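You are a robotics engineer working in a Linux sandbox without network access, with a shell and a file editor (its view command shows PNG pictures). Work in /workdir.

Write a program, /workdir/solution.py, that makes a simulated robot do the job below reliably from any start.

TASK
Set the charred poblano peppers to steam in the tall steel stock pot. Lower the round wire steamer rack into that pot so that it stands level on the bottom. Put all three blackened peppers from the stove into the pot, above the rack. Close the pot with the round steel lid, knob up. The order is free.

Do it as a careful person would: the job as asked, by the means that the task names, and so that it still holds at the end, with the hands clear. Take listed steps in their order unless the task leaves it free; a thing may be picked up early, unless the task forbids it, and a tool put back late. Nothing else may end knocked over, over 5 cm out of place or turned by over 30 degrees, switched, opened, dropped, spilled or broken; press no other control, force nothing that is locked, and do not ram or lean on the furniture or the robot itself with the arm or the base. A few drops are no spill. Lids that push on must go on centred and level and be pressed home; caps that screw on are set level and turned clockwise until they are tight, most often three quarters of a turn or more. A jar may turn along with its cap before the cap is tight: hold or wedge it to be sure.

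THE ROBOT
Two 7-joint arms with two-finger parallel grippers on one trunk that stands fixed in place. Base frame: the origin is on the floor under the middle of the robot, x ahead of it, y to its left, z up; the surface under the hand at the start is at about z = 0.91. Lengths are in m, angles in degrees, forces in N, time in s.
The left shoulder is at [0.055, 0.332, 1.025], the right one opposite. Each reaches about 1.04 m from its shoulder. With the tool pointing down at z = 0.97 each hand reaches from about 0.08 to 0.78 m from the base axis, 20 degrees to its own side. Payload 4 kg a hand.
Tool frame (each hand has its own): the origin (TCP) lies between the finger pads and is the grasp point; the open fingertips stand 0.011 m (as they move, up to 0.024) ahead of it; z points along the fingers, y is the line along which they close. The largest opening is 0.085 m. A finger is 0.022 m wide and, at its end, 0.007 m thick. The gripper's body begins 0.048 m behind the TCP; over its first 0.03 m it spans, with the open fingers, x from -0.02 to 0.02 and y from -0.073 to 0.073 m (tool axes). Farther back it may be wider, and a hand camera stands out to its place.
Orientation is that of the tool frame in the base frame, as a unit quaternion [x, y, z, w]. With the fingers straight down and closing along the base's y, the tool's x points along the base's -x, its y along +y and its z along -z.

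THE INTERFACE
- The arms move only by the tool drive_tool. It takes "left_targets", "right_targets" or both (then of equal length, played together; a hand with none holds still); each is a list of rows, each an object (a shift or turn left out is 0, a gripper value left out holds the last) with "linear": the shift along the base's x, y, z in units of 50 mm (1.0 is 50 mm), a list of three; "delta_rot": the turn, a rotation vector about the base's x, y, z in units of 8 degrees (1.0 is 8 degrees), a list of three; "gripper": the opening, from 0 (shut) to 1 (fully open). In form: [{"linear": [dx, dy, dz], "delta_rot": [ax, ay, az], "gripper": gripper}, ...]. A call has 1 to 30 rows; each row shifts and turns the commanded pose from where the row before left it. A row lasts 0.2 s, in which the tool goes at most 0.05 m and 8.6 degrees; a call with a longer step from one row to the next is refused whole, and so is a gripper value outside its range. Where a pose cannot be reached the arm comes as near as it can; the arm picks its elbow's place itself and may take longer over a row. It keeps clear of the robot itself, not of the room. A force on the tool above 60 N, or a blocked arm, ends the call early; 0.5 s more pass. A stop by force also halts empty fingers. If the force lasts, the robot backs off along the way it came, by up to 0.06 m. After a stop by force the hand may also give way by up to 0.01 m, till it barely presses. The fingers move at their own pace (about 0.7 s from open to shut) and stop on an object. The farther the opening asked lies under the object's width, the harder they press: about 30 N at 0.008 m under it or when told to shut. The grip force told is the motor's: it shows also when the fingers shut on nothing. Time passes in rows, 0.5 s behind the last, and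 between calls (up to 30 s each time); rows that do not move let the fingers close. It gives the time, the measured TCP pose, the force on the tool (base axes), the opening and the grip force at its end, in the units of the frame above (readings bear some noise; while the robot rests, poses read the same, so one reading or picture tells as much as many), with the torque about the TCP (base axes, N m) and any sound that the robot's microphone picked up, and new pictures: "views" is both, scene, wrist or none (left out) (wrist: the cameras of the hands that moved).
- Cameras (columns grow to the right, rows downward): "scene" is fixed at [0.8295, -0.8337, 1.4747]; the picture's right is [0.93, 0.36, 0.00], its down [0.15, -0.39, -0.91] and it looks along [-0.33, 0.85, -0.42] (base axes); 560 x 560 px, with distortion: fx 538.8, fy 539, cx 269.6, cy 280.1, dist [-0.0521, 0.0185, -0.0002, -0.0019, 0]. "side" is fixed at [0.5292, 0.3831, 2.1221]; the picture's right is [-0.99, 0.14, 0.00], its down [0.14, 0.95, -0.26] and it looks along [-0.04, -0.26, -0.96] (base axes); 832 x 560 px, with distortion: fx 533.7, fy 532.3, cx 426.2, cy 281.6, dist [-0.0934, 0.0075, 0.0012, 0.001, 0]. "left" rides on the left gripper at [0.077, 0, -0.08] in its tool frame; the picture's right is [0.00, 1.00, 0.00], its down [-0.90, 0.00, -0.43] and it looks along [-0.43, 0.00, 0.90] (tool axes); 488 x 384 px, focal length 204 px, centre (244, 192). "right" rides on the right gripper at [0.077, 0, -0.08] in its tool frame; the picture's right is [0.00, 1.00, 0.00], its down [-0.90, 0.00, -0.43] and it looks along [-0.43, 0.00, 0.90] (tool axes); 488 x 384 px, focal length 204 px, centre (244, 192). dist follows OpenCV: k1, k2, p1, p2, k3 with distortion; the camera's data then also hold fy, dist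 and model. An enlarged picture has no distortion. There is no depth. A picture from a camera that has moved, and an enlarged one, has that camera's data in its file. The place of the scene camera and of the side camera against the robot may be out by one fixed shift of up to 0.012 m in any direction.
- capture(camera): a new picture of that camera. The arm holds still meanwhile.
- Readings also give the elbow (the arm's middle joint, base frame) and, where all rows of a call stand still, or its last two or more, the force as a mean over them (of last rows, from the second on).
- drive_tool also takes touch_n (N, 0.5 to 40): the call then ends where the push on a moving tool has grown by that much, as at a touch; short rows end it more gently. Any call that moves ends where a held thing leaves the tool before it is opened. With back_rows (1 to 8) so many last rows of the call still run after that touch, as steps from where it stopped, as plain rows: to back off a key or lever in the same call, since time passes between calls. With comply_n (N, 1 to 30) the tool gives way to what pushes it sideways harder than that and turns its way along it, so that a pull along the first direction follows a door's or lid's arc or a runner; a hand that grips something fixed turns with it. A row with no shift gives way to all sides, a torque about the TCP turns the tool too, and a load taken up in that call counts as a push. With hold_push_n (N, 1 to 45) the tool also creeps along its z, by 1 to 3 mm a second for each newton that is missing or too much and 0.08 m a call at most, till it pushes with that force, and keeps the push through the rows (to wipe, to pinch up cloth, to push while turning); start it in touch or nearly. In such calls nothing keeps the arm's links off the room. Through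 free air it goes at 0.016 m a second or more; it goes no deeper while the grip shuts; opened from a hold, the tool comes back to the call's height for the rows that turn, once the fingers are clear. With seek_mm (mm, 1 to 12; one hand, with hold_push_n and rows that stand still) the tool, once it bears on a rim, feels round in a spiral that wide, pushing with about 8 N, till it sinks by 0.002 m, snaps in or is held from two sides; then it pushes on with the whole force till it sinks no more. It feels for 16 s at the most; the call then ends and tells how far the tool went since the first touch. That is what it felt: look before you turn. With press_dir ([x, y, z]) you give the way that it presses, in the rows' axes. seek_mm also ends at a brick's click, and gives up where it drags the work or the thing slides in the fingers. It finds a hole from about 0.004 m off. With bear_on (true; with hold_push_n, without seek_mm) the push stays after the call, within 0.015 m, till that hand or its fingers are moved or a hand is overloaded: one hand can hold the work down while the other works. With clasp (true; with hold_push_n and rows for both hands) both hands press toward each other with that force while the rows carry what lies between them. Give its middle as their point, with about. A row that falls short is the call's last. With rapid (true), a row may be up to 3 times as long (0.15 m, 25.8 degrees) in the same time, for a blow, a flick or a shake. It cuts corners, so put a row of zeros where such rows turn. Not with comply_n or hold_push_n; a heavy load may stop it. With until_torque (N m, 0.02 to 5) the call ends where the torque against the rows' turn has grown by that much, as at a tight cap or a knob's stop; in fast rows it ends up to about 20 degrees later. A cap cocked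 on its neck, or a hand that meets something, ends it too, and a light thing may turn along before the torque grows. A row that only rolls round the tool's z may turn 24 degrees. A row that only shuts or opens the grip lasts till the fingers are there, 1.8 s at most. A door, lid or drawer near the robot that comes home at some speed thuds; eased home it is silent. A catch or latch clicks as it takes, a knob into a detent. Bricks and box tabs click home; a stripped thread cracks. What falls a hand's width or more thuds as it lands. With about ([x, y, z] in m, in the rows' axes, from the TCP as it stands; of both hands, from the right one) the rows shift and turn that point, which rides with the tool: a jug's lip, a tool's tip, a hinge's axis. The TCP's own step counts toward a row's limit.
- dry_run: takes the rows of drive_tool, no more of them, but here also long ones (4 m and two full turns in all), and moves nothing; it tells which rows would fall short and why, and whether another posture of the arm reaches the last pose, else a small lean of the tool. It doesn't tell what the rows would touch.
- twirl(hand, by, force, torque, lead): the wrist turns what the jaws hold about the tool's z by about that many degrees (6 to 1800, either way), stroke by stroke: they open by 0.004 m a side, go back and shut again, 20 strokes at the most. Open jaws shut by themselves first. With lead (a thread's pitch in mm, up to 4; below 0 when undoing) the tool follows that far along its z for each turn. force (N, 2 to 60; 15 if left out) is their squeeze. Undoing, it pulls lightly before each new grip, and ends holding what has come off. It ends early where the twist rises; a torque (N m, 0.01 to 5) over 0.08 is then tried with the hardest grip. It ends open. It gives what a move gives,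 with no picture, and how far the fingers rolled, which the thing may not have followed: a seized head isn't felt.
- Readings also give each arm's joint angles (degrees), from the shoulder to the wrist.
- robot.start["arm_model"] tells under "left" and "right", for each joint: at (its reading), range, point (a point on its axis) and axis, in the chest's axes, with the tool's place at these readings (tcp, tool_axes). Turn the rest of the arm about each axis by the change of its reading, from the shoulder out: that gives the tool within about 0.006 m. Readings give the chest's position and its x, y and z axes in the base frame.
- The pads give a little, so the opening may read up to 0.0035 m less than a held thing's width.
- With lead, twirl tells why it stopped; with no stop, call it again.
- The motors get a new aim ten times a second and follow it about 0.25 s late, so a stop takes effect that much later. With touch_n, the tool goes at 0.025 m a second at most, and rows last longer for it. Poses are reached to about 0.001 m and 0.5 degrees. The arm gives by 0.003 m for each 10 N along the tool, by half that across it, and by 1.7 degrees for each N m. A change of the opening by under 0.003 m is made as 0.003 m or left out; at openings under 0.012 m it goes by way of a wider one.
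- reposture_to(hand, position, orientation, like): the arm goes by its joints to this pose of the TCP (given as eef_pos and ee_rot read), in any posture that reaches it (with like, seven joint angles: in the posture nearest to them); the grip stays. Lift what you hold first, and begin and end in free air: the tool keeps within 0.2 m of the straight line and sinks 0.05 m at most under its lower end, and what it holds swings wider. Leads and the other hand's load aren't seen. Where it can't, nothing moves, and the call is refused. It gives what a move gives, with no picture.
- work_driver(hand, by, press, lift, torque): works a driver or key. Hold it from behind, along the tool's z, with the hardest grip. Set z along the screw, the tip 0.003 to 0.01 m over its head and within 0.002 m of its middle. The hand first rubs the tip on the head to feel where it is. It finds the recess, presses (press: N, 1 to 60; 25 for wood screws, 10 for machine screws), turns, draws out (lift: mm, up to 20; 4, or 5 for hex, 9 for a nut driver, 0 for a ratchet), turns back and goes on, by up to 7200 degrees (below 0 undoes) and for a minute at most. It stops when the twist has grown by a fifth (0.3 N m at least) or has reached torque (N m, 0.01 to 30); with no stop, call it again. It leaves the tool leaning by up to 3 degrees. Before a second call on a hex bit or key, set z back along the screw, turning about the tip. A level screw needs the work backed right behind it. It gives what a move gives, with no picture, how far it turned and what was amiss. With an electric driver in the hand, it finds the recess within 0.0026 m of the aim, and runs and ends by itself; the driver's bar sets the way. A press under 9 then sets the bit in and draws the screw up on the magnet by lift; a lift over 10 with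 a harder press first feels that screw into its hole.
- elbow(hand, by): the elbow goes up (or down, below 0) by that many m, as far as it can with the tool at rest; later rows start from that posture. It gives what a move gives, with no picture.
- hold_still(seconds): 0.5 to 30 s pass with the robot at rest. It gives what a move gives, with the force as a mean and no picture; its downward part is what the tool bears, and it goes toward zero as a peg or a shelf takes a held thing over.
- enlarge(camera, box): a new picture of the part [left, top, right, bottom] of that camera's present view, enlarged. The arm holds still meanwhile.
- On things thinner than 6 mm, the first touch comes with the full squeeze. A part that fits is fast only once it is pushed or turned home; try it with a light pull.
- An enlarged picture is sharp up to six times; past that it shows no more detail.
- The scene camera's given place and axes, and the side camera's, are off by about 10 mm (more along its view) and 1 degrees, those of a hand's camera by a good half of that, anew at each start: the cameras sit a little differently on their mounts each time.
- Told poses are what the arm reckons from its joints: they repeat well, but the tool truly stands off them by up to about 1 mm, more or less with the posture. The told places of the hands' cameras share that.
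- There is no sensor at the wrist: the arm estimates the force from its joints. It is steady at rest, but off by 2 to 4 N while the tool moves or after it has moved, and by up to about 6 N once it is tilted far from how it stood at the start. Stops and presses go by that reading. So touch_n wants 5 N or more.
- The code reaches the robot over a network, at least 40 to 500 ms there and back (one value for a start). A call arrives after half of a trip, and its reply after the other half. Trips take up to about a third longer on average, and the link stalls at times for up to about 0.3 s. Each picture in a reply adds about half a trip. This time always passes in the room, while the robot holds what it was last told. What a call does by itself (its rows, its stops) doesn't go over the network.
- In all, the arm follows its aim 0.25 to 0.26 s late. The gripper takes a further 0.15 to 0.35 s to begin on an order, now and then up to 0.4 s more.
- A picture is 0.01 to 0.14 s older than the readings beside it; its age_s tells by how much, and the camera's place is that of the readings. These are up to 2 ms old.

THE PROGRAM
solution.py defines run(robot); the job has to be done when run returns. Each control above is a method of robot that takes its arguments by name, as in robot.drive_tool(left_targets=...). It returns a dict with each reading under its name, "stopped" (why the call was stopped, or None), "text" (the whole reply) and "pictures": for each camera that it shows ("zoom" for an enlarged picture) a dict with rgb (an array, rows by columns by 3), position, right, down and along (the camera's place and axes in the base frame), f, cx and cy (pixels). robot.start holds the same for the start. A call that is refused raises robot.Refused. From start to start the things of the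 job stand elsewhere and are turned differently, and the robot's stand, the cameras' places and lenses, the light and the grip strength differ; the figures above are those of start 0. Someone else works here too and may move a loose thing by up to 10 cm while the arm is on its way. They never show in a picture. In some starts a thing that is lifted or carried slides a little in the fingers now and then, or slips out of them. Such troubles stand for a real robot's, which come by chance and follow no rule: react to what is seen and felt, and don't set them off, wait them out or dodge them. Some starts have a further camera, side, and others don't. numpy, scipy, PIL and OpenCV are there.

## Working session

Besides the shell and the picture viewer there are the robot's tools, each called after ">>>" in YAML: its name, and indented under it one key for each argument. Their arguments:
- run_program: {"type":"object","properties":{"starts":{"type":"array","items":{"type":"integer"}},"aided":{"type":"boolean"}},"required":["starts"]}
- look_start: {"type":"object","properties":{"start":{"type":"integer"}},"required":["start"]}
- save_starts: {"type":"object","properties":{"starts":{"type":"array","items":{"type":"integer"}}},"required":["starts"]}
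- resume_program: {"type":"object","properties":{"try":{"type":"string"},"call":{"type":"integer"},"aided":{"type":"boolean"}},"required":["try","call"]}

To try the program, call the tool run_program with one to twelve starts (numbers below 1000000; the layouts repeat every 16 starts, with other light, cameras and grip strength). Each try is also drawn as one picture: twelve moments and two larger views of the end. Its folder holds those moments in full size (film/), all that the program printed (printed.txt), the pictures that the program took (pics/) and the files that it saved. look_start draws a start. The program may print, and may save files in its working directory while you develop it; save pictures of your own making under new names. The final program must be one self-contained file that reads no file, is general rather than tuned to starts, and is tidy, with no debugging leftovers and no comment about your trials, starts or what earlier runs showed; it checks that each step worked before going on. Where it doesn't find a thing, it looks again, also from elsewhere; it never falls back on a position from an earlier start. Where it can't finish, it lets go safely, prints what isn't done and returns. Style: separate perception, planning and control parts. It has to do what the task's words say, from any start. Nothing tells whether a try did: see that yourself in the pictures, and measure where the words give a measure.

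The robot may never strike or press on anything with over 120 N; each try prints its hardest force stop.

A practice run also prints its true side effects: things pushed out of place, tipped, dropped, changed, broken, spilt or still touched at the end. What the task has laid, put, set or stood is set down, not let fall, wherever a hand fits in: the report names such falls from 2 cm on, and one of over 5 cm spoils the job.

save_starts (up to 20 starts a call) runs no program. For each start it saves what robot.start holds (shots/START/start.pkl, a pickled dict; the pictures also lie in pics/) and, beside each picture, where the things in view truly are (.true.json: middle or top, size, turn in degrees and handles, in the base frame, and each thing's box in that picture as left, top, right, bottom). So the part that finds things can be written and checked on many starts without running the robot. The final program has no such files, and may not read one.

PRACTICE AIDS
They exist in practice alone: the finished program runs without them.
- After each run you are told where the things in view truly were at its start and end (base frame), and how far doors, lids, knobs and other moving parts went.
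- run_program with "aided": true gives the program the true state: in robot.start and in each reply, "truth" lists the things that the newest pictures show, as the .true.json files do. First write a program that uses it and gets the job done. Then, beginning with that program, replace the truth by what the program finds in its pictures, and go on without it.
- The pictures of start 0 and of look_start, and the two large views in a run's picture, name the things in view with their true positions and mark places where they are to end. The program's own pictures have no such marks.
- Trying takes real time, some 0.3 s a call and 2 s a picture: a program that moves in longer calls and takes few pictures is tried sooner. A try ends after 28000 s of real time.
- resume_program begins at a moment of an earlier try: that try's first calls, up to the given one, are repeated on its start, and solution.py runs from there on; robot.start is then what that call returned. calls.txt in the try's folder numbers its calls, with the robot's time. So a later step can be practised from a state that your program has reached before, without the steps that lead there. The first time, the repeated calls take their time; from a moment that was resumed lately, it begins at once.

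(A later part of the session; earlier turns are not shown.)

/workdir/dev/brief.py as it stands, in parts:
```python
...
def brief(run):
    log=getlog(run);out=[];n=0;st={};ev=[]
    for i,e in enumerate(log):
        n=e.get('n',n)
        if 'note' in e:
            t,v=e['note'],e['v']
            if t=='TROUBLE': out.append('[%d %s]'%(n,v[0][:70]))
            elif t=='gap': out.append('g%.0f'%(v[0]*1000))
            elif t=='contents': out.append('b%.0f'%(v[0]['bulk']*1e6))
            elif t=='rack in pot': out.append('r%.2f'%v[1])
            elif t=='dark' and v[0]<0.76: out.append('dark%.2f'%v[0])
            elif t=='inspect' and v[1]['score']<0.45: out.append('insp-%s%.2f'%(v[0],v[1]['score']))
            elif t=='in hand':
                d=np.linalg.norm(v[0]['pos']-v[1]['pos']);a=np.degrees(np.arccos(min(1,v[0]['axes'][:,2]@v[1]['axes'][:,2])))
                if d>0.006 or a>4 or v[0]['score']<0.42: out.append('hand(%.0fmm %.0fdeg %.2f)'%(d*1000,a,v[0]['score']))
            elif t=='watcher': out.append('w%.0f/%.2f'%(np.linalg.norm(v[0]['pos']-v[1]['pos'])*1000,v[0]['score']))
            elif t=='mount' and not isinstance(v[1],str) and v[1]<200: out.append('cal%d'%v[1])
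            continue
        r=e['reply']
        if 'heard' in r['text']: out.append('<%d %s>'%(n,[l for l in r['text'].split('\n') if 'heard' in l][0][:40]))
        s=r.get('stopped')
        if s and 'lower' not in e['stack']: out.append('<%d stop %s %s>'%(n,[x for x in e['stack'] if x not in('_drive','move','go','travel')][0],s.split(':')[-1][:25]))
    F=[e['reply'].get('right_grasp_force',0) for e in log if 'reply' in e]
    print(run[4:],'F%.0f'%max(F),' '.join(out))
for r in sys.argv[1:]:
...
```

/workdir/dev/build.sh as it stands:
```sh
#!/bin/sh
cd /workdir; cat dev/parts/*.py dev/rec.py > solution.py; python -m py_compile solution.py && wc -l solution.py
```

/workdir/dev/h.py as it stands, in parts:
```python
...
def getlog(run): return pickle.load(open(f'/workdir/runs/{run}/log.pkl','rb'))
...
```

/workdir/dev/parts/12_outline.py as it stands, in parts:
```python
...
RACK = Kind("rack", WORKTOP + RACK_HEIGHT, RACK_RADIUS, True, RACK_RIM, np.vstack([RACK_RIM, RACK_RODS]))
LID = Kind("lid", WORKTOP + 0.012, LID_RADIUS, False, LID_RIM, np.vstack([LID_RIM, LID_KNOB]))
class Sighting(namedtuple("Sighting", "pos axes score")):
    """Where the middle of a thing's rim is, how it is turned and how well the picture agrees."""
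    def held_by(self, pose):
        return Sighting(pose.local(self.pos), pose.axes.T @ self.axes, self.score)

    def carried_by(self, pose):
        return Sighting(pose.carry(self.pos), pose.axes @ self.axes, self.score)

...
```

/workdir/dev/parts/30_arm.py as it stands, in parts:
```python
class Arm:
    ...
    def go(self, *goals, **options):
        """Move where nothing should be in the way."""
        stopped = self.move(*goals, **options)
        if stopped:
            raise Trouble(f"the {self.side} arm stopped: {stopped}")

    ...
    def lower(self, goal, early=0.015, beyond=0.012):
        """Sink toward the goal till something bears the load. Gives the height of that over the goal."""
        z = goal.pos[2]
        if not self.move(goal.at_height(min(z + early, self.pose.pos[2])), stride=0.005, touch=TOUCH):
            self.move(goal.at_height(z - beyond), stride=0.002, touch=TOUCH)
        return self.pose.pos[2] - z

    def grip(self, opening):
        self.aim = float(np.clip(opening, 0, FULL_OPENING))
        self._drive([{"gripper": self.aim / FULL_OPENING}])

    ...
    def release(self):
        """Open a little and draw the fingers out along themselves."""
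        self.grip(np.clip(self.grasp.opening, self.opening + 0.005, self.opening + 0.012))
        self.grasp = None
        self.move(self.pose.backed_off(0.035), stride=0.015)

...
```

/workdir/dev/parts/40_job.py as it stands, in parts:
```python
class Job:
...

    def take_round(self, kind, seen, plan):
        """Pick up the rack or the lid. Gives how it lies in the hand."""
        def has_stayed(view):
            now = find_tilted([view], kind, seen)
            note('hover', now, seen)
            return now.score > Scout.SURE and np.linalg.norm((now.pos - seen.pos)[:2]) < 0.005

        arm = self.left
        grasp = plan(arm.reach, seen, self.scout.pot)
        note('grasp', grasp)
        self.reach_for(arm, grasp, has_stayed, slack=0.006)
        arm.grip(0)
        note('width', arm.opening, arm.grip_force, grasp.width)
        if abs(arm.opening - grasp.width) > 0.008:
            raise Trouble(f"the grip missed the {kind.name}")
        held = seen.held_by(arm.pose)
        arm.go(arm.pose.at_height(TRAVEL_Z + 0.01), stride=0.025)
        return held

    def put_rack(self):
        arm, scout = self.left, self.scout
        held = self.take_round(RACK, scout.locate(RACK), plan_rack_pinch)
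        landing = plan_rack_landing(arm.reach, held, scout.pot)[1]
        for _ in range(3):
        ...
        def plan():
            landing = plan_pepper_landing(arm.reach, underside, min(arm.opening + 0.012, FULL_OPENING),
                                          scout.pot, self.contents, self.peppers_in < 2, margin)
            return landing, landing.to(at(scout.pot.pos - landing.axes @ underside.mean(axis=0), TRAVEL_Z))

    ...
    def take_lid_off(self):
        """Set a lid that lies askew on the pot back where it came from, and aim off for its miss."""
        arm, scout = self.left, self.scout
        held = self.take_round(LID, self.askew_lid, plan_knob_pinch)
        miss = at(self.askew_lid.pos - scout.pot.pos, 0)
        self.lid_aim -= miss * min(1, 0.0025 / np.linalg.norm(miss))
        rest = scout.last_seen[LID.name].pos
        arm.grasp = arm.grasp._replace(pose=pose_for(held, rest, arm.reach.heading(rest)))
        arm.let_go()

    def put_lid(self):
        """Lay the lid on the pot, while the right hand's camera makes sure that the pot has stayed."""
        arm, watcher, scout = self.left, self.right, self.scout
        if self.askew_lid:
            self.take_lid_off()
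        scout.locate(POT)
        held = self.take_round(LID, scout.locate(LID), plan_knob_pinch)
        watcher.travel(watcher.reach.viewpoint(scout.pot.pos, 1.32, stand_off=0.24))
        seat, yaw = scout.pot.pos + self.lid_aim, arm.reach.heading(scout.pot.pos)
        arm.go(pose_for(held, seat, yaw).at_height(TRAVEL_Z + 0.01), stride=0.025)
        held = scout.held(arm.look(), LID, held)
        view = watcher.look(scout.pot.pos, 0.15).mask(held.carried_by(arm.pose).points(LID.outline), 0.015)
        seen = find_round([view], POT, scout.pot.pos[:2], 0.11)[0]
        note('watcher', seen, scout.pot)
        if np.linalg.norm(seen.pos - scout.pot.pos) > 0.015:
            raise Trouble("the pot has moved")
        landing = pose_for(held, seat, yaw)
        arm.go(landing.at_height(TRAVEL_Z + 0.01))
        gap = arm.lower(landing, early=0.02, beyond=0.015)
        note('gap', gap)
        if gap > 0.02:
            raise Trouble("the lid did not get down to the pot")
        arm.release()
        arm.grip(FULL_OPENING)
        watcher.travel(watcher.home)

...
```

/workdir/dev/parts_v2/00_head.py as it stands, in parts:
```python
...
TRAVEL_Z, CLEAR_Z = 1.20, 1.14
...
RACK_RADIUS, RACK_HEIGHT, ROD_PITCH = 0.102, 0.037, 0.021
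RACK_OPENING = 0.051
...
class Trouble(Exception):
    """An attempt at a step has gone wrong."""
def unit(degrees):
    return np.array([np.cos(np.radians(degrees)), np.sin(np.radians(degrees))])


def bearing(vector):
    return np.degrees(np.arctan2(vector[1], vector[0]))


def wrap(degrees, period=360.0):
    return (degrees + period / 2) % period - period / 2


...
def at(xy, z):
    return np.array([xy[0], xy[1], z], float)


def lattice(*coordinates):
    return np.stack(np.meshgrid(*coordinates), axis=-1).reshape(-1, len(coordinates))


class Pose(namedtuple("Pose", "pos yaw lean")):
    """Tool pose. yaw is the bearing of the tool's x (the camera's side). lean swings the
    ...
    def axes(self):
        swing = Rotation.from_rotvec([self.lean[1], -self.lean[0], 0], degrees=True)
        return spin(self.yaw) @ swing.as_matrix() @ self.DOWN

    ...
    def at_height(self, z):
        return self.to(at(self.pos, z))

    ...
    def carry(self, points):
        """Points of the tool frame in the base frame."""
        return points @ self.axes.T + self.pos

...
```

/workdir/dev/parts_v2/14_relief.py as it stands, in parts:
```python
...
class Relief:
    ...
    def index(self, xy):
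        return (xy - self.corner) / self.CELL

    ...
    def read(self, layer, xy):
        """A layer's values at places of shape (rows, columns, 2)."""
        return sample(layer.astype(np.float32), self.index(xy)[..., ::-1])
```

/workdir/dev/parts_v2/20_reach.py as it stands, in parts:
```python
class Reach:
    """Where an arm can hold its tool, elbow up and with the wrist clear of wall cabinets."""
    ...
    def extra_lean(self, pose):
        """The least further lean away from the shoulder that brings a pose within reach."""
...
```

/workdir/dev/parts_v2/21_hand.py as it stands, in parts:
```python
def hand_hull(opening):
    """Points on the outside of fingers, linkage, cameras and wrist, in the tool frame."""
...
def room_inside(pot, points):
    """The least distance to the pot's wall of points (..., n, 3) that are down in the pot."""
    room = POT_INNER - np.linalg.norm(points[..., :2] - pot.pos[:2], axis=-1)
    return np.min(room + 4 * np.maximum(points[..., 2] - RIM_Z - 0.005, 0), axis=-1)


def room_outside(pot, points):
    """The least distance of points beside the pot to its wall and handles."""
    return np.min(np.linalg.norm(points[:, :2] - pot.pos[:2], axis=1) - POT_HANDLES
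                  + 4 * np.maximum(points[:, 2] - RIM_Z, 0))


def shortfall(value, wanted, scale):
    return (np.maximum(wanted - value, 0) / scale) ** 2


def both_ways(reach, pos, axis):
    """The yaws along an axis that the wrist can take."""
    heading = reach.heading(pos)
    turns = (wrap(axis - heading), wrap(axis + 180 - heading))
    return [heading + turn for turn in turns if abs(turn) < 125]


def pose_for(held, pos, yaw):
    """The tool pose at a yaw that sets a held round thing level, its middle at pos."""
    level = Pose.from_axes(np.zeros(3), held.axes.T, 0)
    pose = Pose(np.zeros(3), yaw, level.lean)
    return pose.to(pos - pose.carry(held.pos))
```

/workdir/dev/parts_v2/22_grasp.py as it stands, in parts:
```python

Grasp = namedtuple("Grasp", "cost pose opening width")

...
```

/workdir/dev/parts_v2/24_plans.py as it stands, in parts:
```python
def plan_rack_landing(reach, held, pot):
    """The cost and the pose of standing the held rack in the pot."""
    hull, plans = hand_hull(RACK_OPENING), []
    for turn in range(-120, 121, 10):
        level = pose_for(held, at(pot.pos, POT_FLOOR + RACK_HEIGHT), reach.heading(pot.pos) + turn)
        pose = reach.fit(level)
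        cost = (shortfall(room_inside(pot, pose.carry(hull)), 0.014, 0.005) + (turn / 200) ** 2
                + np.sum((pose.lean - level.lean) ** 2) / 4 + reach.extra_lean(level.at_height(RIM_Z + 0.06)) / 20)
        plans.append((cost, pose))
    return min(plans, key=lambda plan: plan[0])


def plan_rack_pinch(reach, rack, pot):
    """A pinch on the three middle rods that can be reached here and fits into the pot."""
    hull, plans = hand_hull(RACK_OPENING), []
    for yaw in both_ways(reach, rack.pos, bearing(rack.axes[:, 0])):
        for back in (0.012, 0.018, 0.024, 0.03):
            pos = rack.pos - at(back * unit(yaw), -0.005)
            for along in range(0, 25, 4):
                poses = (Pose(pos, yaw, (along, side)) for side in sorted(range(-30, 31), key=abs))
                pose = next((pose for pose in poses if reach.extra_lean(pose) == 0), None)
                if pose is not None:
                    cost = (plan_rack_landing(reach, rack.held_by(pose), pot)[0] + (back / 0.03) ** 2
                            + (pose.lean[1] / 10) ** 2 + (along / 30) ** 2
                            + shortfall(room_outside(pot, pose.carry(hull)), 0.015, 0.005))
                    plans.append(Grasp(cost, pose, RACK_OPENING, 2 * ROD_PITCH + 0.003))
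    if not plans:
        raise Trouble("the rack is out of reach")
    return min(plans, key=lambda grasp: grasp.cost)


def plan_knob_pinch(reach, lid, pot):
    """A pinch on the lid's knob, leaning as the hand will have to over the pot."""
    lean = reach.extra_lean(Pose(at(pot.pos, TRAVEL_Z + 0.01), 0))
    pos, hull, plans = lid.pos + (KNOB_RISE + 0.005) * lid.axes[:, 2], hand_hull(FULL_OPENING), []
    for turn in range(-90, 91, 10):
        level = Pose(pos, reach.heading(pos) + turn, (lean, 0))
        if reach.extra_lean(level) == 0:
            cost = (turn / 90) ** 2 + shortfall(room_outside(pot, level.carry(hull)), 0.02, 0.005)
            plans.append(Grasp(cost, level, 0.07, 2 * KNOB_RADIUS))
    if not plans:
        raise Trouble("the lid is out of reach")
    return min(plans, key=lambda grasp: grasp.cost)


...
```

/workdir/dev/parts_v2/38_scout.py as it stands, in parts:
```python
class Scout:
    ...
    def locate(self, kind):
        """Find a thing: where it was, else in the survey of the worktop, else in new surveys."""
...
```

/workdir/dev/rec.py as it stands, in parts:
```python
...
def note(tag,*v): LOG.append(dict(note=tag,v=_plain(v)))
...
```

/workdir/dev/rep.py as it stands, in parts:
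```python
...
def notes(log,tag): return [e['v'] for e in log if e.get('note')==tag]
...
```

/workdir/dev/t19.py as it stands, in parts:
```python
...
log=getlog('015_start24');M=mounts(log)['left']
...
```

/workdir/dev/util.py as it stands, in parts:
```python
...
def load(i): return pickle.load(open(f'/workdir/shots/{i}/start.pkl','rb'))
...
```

View /workdir/runs/016_start37/film.png

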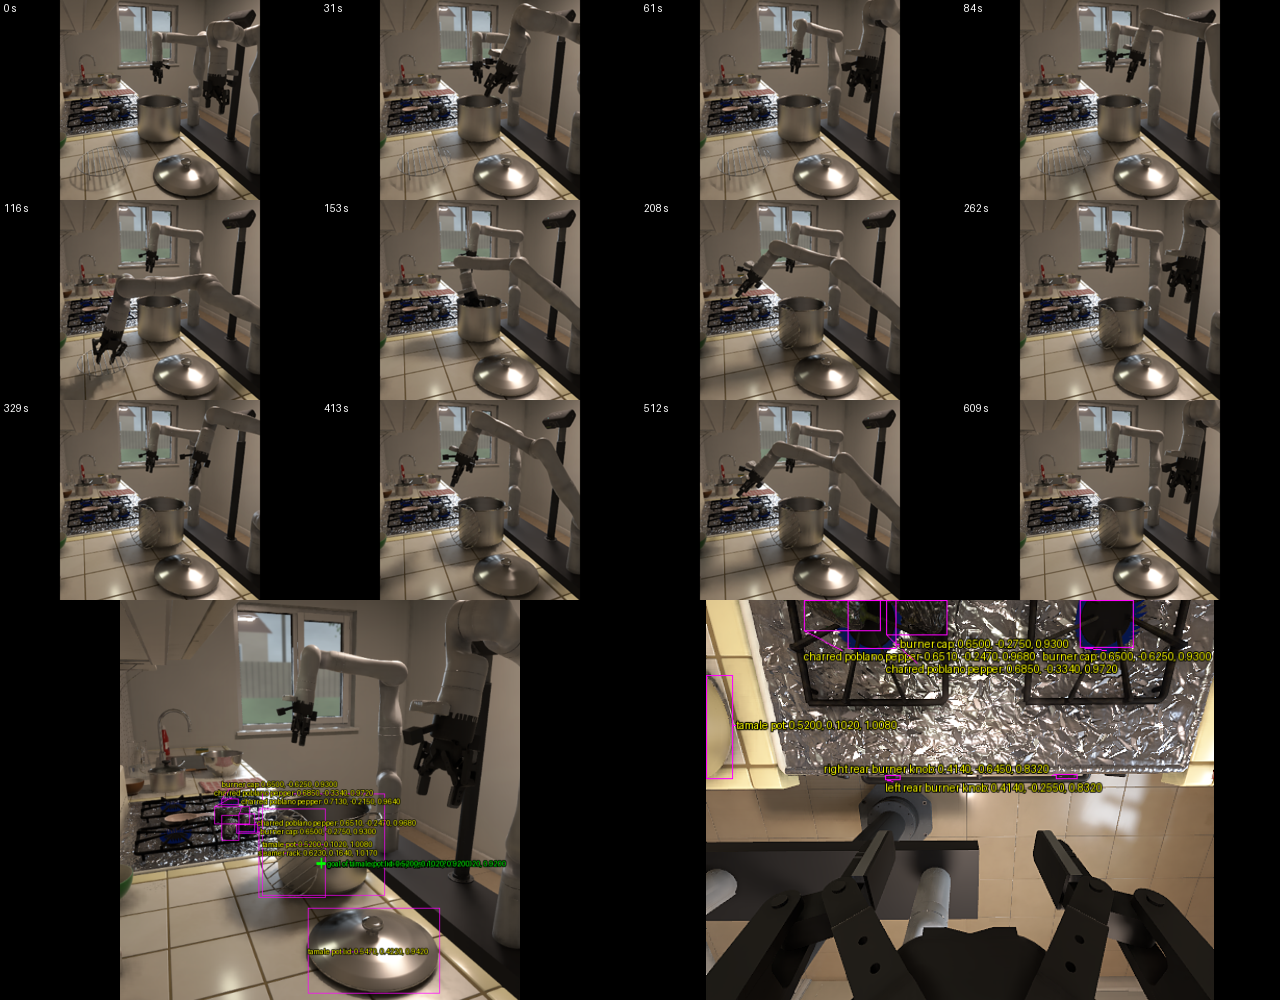

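```bash
cd /workdir/dev; cat > t21.py <<'E'
from rep import *
rows=[]
for d in sorted(glob.glob('../runs/009*')+glob.glob('../runs/014*')+glob.glob('../runs/016*')):
    run=d.split('/')[-1];log=getlog(run)
    g=notes(log,'grasp')[0][0];ih=notes(log,'in hand')[0];w=notes(log,'width')[0]
    i=[k for k,e in enumerate(log) if e.get('note')=='in hand'][0]
    a=np.degrees(np.arccos(min(1,ih[0]['axes'][:,2]@ih[1]['axes'][:,2])))
    rows.append((abs(g['pose']['lean'][1]),run,g['pose']['lean'],w[0],w[1],log[i-1]['width']['left'],a,(ih[0]['pos']-ih[1]['pos'])*1000))
for r in sorted(rows,key=lambda r:r[0]): print('%s lean %s w %.4f F %.0f -> w %.4f turn %.1f'%r[1:7],r[7].round(0))
E
python t21.py
```

```text
009_start18 lean [0. 0.] w 0.0447 F 40 -> w 0.0447 turn 3.6 [-1.  1. -2.]
009_start20 lean [4. 0.] w 0.0448 F 34 -> w 0.0448 turn 1.1 [ 1. -1. -0.]
009_start22 lean [12.  0.] w 0.0449 F 33 -> w 0.0449 turn 5.5 [ 0.  0. -3.]
014_start20 lean [4. 0.] w 0.0448 F 33 -> w 0.0448 turn 0.5 [-1. -0. -2.]
014_start23 lean [0. 0.] w 0.0449 F 40 -> w 0.0449 turn 0.1 [ 2. -1. -1.]
016_start29 lean [0. 0.] w 0.0449 F 40 -> w 0.0449 turn 1.3 [-1.  1. -1.]
016_start31 lean [4. 0.] w 0.0450 F 33 -> w 0.0450 turn 0.3 [ 1. -0. -0.]
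016_start32 lean [0. 0.] w 0.0449 F 24 -> w 0.0449 turn 4.5 [ 2. -1. -4.]
016_start34 lean [0. 0.] w 0.0448 F 29 -> w 0.0448 turn 0.9 [-1.  1. -1.]
016_start36 lean [4. 0.] w 0.0448 F 43 -> w 0.0448 turn 0.3 [-0. -1. -2.]
016_start38 lean [12.  0.] w 0.0447 F 36 -> w 0.0447 turn 0.8 [ 1. -0.  0.]
016_start39 lean [0. 0.] w 0.0448 F 24 -> w 0.0448 turn 0.3 [-1. -2.  0.]
014_start26 lean [4. 4.] w 0.0449 F 24 -> w 0.0449 turn 0.9 [1. 1. 1.]
014_start28 lean [12.  4.] w 0.0448 F 35 -> w 0.0448 turn 0.1 [ 3.  1. -1.]
016_start40 lean [16. -5.] w 0.0449 F 34 -> w 0.0449 turn 1.7 [ 2. -2.  0.]
014_start24 lean [16. -6.] w 0.0449 F 28 -> w 0.0449 turn 0.9 [ 0. -3. -2.]
009_start19 lean [12.  8.] w 0.0443 F 44 -> w 0.0443 turn 1.1 [ 1. -1.  0.]
014_start25 lean [12.  8.] w 0.0449 F 30 -> w 0.0436 turn 5.8 [ 3.  1. -3.]
016_start35 lean [12.  8.] w 0.0449 F 33 -> w 0.0444 turn 0.6 [ 3.  1. -1.]
016_start33 lean [12. 11.] w 0.0440 F 42 -> w 0.0440 turn 1.6 [5. 1. 0.]
009_start17 lean [ 8. 13.] w 0.0436 F 33 -> w 0.0436 turn 0.6 [ 1.  2. -0.]
014_start17 lean [ 8. 13.] w 0.0436 F 32 -> w 0.0436 turn 1.2 [ 0.  1. -1.]
009_start21 lean [ 8. 16.] w 0.0432 F 38 -> w 0.0397 turn 73.7 [14. -4. -6.]
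014_start27 lean [ 8. 16.] w 0.0432 F 26 -> w 0.0432 turn 1.0 [-1.  2. -0.]
016_start30 lean [12. 16.] w 0.0432 F 31 -> w 0.0432 turn 1.1 [ 2.  3. -1.]
016_start37 lean [ 8. 16.] w 0.0432 F 24 -> w 0.0384 turn 16.2 [0. 2. 0.]
```

```bash
cd /workdir/dev; python - <<'E'
def sub(p,a,b):
    s=open(p).read(); assert s.count(a)==1,(p,a,s.count(a)); open(p,'w').write(s.replace(a,b))
p='parts/24_plans.py'
s=open(p).read();a=s.index('def plan_rack_pinch');b=s.index('def plan_knob_pinch')
open(p,'w').write(s[:a]+'''def rack_pinches(reach, rack, pot, skew):
    """The reachable pinches on the three middle rods that lean across them by skew at most."""
    hull = hand_hull(RACK_OPENING)
    for yaw in both_ways(reach, rack.pos, bearing(rack.axes[:, 0])):
        for back, along in lattice((0.012, 0.018, 0.024, 0.03), range(0, 29, 4)):
            pos = rack.pos - at(back * unit(yaw), -0.005)
            poses = (Pose(pos, yaw, (along, side)) for side in sorted(range(-skew, skew + 1), key=abs))
            pose = next((pose for pose in poses if reach.extra_lean(pose) == 0), None)
            if pose is not None:
                cost = ((back / 0.03) ** 2 + (pose.lean[1] / 10) ** 2 + (along / 30) ** 2
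                        + shortfall(room_outside(pot, pose.carry(hull)), 0.015, 0.005))
                yield Grasp(cost, pose, RACK_OPENING, 2 * ROD_PITCH + 0.003, spread=0.0065)


def plan_rack_pinch(reach, rack, pot):
    """A pinch square to the rods, so that the rack cannot roll, that also fits into the pot; or None."""
    plans = [grasp._replace(cost=grasp.cost + plan_rack_landing(reach, rack.held_by(grasp.pose), pot)[0])
             for grasp in rack_pinches(reach, rack, pot, skew=4)]
    return min((grasp for grasp in plans if grasp.cost < 6), key=lambda grasp: grasp.cost, default=None)


def plan_rack_turn(reach, rack, pot):
    """A pinch, and the pose that then turns the rack on the spot so that its rods point more at the arm."""
    hull, heading, plans = hand_hull(RACK_OPENING), reach.heading(rack.pos), []
    for grasp in rack_pinches(reach, rack, pot, skew=30):
        for yaw in np.linspace(grasp.pose.yaw, heading, 12)[1:]:
            turned = pose_for(rack.held_by(grasp.pose), rack.pos, yaw)
            if reach.extra_lean(turned) > 0 or room_outside(pot, turned.carry(hull)) < 0.01:
                break
            plans.append((grasp.cost + ((yaw - heading) / 25) ** 2, grasp, turned))
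    if not plans:
        raise Trouble("the rack is out of reach")
    return min(plans, key=lambda plan: plan[0])[1:]


'''+s[b:])
sub('parts/22_grasp.py','''Grasp = namedtuple("Grasp", "cost pose opening width")''','''# opening is that on the way in, width that of the thing, spread how far to open to let it go.
Grasp = namedtuple("Grasp", "cost pose opening width spread", defaults=[0.012])''')
sub('parts/30_arm.py','''self.grip(np.clip(self.grasp.opening, self.opening + 0.005, self.opening + 0.012))''','''self.grip(self.opening + self.grasp.spread)''')
p='parts/40_job.py'
sub(p,'''    def take_round(self, kind, seen, plan):
        """Pick up the rack or the lid. Gives how it lies in the hand."""''','''    def take_round(self, kind, seen, grasp, lift=TRAVEL_Z + 0.01):
        """Pick up the rack or the lid. Gives how it lies in the hand."""''')
sub(p,'''        grasp = plan(arm.reach, seen, self.scout.pot)
''','')
sub(p,'''        arm.go(arm.pose.at_height(TRAVEL_Z + 0.01), stride=0.025)
        return held

    def put_rack(self):
        arm, scout = self.left, self.scout
        held = self.take_round(RACK, scout.locate(RACK), plan_rack_pinch)
''','''        arm.go(arm.pose.at_height(lift), stride=0.025)
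        return held

    def take_rack(self):
        """Pick up the rack, after turning it if it stands too far off to be pinched squarely."""
        arm, scout = self.left, self.scout
        for _ in range(3):
            rack = scout.locate(RACK)
            grasp = plan_rack_pinch(arm.reach, rack, scout.pot)
            if grasp:
                return self.take_round(RACK, rack, grasp)
            grasp, turned = plan_rack_turn(arm.reach, rack, scout.pot)
            self.take_round(RACK, rack, grasp, lift=grasp.pose.pos[2] + 0.008)
            arm.grasp = grasp._replace(pose=turned)
            arm.go(turned.at_height(arm.pose.pos[2]))
            note('turn gap', arm.lower(turned), turned)
            arm.release()
        raise Trouble("the rack cannot be pinched squarely")

    def take_lid(self, lid):
        return self.take_round(LID, lid, plan_knob_pinch(self.left.reach, lid, self.scout.pot))

    def put_rack(self):
        arm, scout = self.left, self.scout
        held = self.take_rack()
''')
sub(p,'self.take_round(LID, self.askew_lid, plan_knob_pinch)','self.take_lid(self.askew_lid)')
sub(p,'self.take_round(LID, scout.locate(LID), plan_knob_pinch)','self.take_lid(scout.locate(LID))')
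sub(p,"note('turn gap', arm.lower(turned), turned)","arm.lower(turned)\n            note('turn gap', arm.pose, turned)")
E
cat > t22.py <<'E'
from rep import *
st=pickle.load(open('../shots/0/start.pkl','rb'));R=Reach(st,'left')
seen=set()
for d in sorted(glob.glob('../runs/014*')+glob.glob('../runs/016*')):
    run=d.split('/')[-1];k=int(run.split('start')[1])%16
    if k in seen: continue
    seen.add(k);log=getlog(run);I=notes(log,'inspect');pot=Sighting(**I[0][1]);rack=Sighting(**I[1][1]);rack=rack._replace(pos=at(rack.pos,RACK.z))
    t=time.time();out='%2d %s th %3.0f '%(k,rack.pos[:2].round(2),wrap(bearing(rack.axes[:,0])-R.heading(rack.pos),180))
    for i in range(3):
        g=plan_rack_pinch(R,rack,pot)
        if g: 
            c,l=plan_rack_landing(R,rack.held_by(g.pose),pot)
            out+=' PINCH c%.1f lean %s land %s room %.3f'%(g.cost,g.pose.lean,l.lean.round(0),room_inside(pot,l.carry(hand_hull(RACK_OPENING))));break
        g,tu=plan_rack_turn(R,rack,pot);out+=' TURN %s yaw %.0f->%.0f'%(g.pose.lean,g.pose.yaw,tu.yaw)
        rack=rack.held_by(g.pose).carried_by(tu)
    print(out,'%.1fs'%(time.time()-t))
E
python t22.py
```

```text
 1 [0.81 0.21] th -81  TURN [16. 12.] yaw -90->-9 PINCH c0.3 lean [12.  0.] land [12. -0.] room 0.019 0.7s
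 4 [0.72 0.31] th  73  PINCH c0.2 lean [4. 0.] land [ 4. -0.] room 0.027 0.6s
 7 [0.73 0.22] th -80  PINCH c0.2 lean [0. 0.] land [0. 0.] room 0.021 0.5s
 8 [0.83 0.19] th  10  PINCH c3.1 lean [16.  0.] land [16. -0.] room 0.006 0.2s
 9 [0.78 0.17] th -76  TURN [12.  8.] yaw -89->-13 PINCH c0.3 lean [12.  0.] land [12. -0.] room 0.019 0.7s
10 [0.77 0.23] th -85  TURN [8. 6.] yaw -93->-8 PINCH c0.2 lean [8. 0.] land [ 8. -0.] room 0.027 0.7s
11 [0.83 0.27] th -84  TURN [16. 16.] yaw -89->-5 PINCH c0.6 lean [16.  0.] land [16.  0.] room 0.012 0.7s
12 [0.76 0.35] th -88  PINCH c1.2 lean [12.  4.] land [12.  4.] room 0.017 0.5s
13 [0.71 0.27] th  -1  PINCH c0.2 lean [0. 0.] land [0. 0.] room 0.021 0.3s
14 [0.83 0.14] th -64  TURN [28.  9.] yaw -78->-14 PINCH c3.6 lean [20.  0.] land [20.  0.] room 0.005 0.7s
15 [0.73 0.17] th -76  PINCH c0.2 lean [4. 1.] land [4. 1.] room 0.027 0.4s
 0 [0.73 0.27] th -84  PINCH c0.2 lean [0. 0.] land [0. 0.] room 0.021 0.6s
 2 [0.73 0.22] th -81  PINCH c0.2 lean [0. 0.] land [0. 0.] room 0.021 0.5s
 3 [0.78 0.17] th -78  TURN [12.  8.] yaw -90->-13 PINCH c0.3 lean [12.  0.] land [12. -0.] room 0.019 0.7s
 5 [0.83 0.27] th -85  TURN [16. 15.] yaw -89->-5 PINCH c0.6 lean [16.  0.] land [16. -0.] room 0.012 0.7s
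 6 [0.75 0.31] th -10  PINCH c0.3 lean [12.  0.] land [12.  0.] room 0.019 0.3s
```

```bash
cd /workdir/dev; sed -i 's/lattice((0.012, 0.018, 0.024, 0.03), range(0, 29, 4))/lattice(np.arange(-0.012, 0.025, 0.006), range(0, 29, 2))/' parts/24_plans.py; sed -i "s/PINCH c%.1f lean %s land %s room %.3f'%(g.cost,/PINCH back %.3f c%.1f lean %s land %s room %.3f'%(rack.held_by(g.pose).pos[0],g.cost,/" t22.py; python t22.py
```

```text
 1 [0.81 0.21] th -81  TURN [16. 12.] yaw -90->-9 PINCH back -0.001 c0.2 lean [14.  0.] land [14. -0.] room 0.027 2.2s
 4 [0.72 0.31] th  73  PINCH back -0.000 c0.0 lean [4. 0.] land [ 4. -0.] room 0.015 2.0s
 7 [0.73 0.22] th -80  PINCH back -0.000 c0.0 lean [4. 0.] land [ 4. -0.] room 0.015 1.8s
 8 [0.83 0.19] th  10  PINCH back 0.004 c0.4 lean [18.  0.] land [18. -0.] room 0.014 0.5s
 9 [0.78 0.17] th -76  TURN [12.  8.] yaw -89->-13 PINCH back 0.005 c0.2 lean [10.  0.] land [10. -0.] room 0.029 2.1s
10 [0.77 0.23] th -85  TURN [8. 6.] yaw -93->-8 PINCH back -0.001 c0.1 lean [8. 0.] land [ 8. -0.] room 0.021 2.1s
11 [0.83 0.27] th -84  TURN [16. 16.] yaw -89->-5 PINCH back 0.004 c0.3 lean [16.  0.] land [16.  0.] room 0.018 2.2s
12 [0.76 0.35] th -88  PINCH back -0.002 c1.0 lean [20.  4.] land [20.  4.] room 0.015 1.7s
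13 [0.71 0.27] th  -1  PINCH back -0.000 c0.0 lean [4. 0.] land [ 4. -0.] room 0.015 1.1s
14 [0.83 0.14] th -64  TURN [26. 10.] yaw -78->-14 PINCH back -0.002 c0.4 lean [20.  0.] land [20.  0.] room 0.017 2.2s
15 [0.73 0.17] th -76  PINCH back -0.000 c0.0 lean [4. 1.] land [4. 1.] room 0.015 1.5s
 0 [0.73 0.27] th -84  PINCH back -0.000 c0.0 lean [4. 0.] land [ 4. -0.] room 0.015 2.1s
 2 [0.73 0.22] th -81  PINCH back -0.000 c0.0 lean [4. 0.] land [4. 0.] room 0.015 1.9s
 3 [0.78 0.17] th -78  TURN [14.  8.] yaw -90->-13 PINCH back 0.005 c0.2 lean [10.  0.] land [10. -0.] room 0.029 2.1s
 5 [0.83 0.27] th -85  TURN [16. 15.] yaw -89->-5 PINCH back -0.001 c0.3 lean [16.  0.] land [16. -0.] room 0.024 2.2s
 6 [0.75 0.31] th -10  PINCH back -0.001 c0.2 lean [12.  0.] land [12.  0.] room 0.028 1.0s
```

```bash
cd /workdir/dev; sed -i 's/shortfall(room_inside(pot, pose.carry(hull)), 0.014, 0.005) + (turn \/ 200) \*\* 2/shortfall(room_inside(pot, pose.carry(hull)), 0.022, 0.009) + (turn \/ 200) ** 2/' parts/24_plans.py; python t22.py | cut -c1-150; ./build.sh
python - <<'E'
s=open('brief.py').read()
s=s.replace("            elif t=='gap':","            elif t=='turn gap': out.append('T%.0f'%((v[0]['pos'][2]-v[1]['pos'][2])*1000))\n            elif t=='gap':")
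s=s.replace("if s and 'lower' not in e['stack']:","if s and 'lower' not in e['stack'] and 'squeeze' not in e['stack']:")
s=s.replace("    print(run[4:],'F%.0f'%max(F),' '.join(out))","    print(run[4:],'F%.0f'%max(F),' '.join(out)[:420])")
open('brief.py','w').write(s)
E
```

```text
 1 [0.81 0.21] th -81  TURN [16. 12.] yaw -90->-9 PINCH back -0.001 c0.2 lean [14.  0.] land [14. -0.] room 0.027 2.4s
 4 [0.72 0.31] th  73  PINCH back 0.006 c0.1 lean [4. 0.] land [ 4. -0.] room 0.021 2.1s
 7 [0.73 0.22] th -80  PINCH back 0.006 c0.1 lean [4. 0.] land [ 4. -0.] room 0.021 2.2s
 8 [0.83 0.19] th  10  PINCH back -0.007 c0.5 lean [20. -1.] land [20. -1.] room 0.023 0.5s
 9 [0.78 0.17] th -76  TURN [12.  8.] yaw -89->-13 PINCH back 0.005 c0.2 lean [10.  0.] land [10. -0.] room 0.029 2.4s
10 [0.77 0.23] th -85  TURN [8. 6.] yaw -93->-8 PINCH back -0.001 c0.1 lean [8. 0.] land [ 8. -0.] room 0.021 2.3s
11 [0.83 0.27] th -84  TURN [16. 16.] yaw -89->-5 PINCH back -0.002 c0.4 lean [18.  0.] land [18.  0.] room 0.020 2.4s
12 [0.76 0.35] th -88  PINCH back -0.001 c1.0 lean [16.  4.] land [16.  4.] room 0.022 1.8s
13 [0.71 0.27] th  -1  PINCH back 0.006 c0.1 lean [4. 0.] land [ 4. -0.] room 0.021 1.2s
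14 [0.83 0.14] th -64  TURN [26. 10.] yaw -78->-14 PINCH back -0.007 c0.6 lean [22.  0.] land [22.  0.] room 0.020 2.3s
15 [0.73 0.17] th -76  PINCH back -0.001 c0.1 lean [8. 0.] land [ 8. -0.] room 0.021 1.6s
 0 [0.73 0.27] th -84  PINCH back 0.006 c0.1 lean [4. 0.] land [ 4. -0.] room 0.021 2.3s
 2 [0.73 0.22] th -81  PINCH back 0.006 c0.1 lean [4. 0.] land [4. 0.] room 0.021 2.1s
 3 [0.78 0.17] th -78  TURN [14.  8.] yaw -90->-13 PINCH back 0.005 c0.2 lean [10.  0.] land [10. -0.] room 0.029 2.3s
 5 [0.83 0.27] th -85  TURN [16. 15.] yaw -89->-5 PINCH back -0.001 c0.3 lean [16.  0.] land [16. -0.] room 0.024 2.5s
 6 [0.75 0.31] th -10  PINCH back -0.001 c0.2 lean [12.  0.] land [12.  0.] room 0.028 1.6s
1323 solution.py
```

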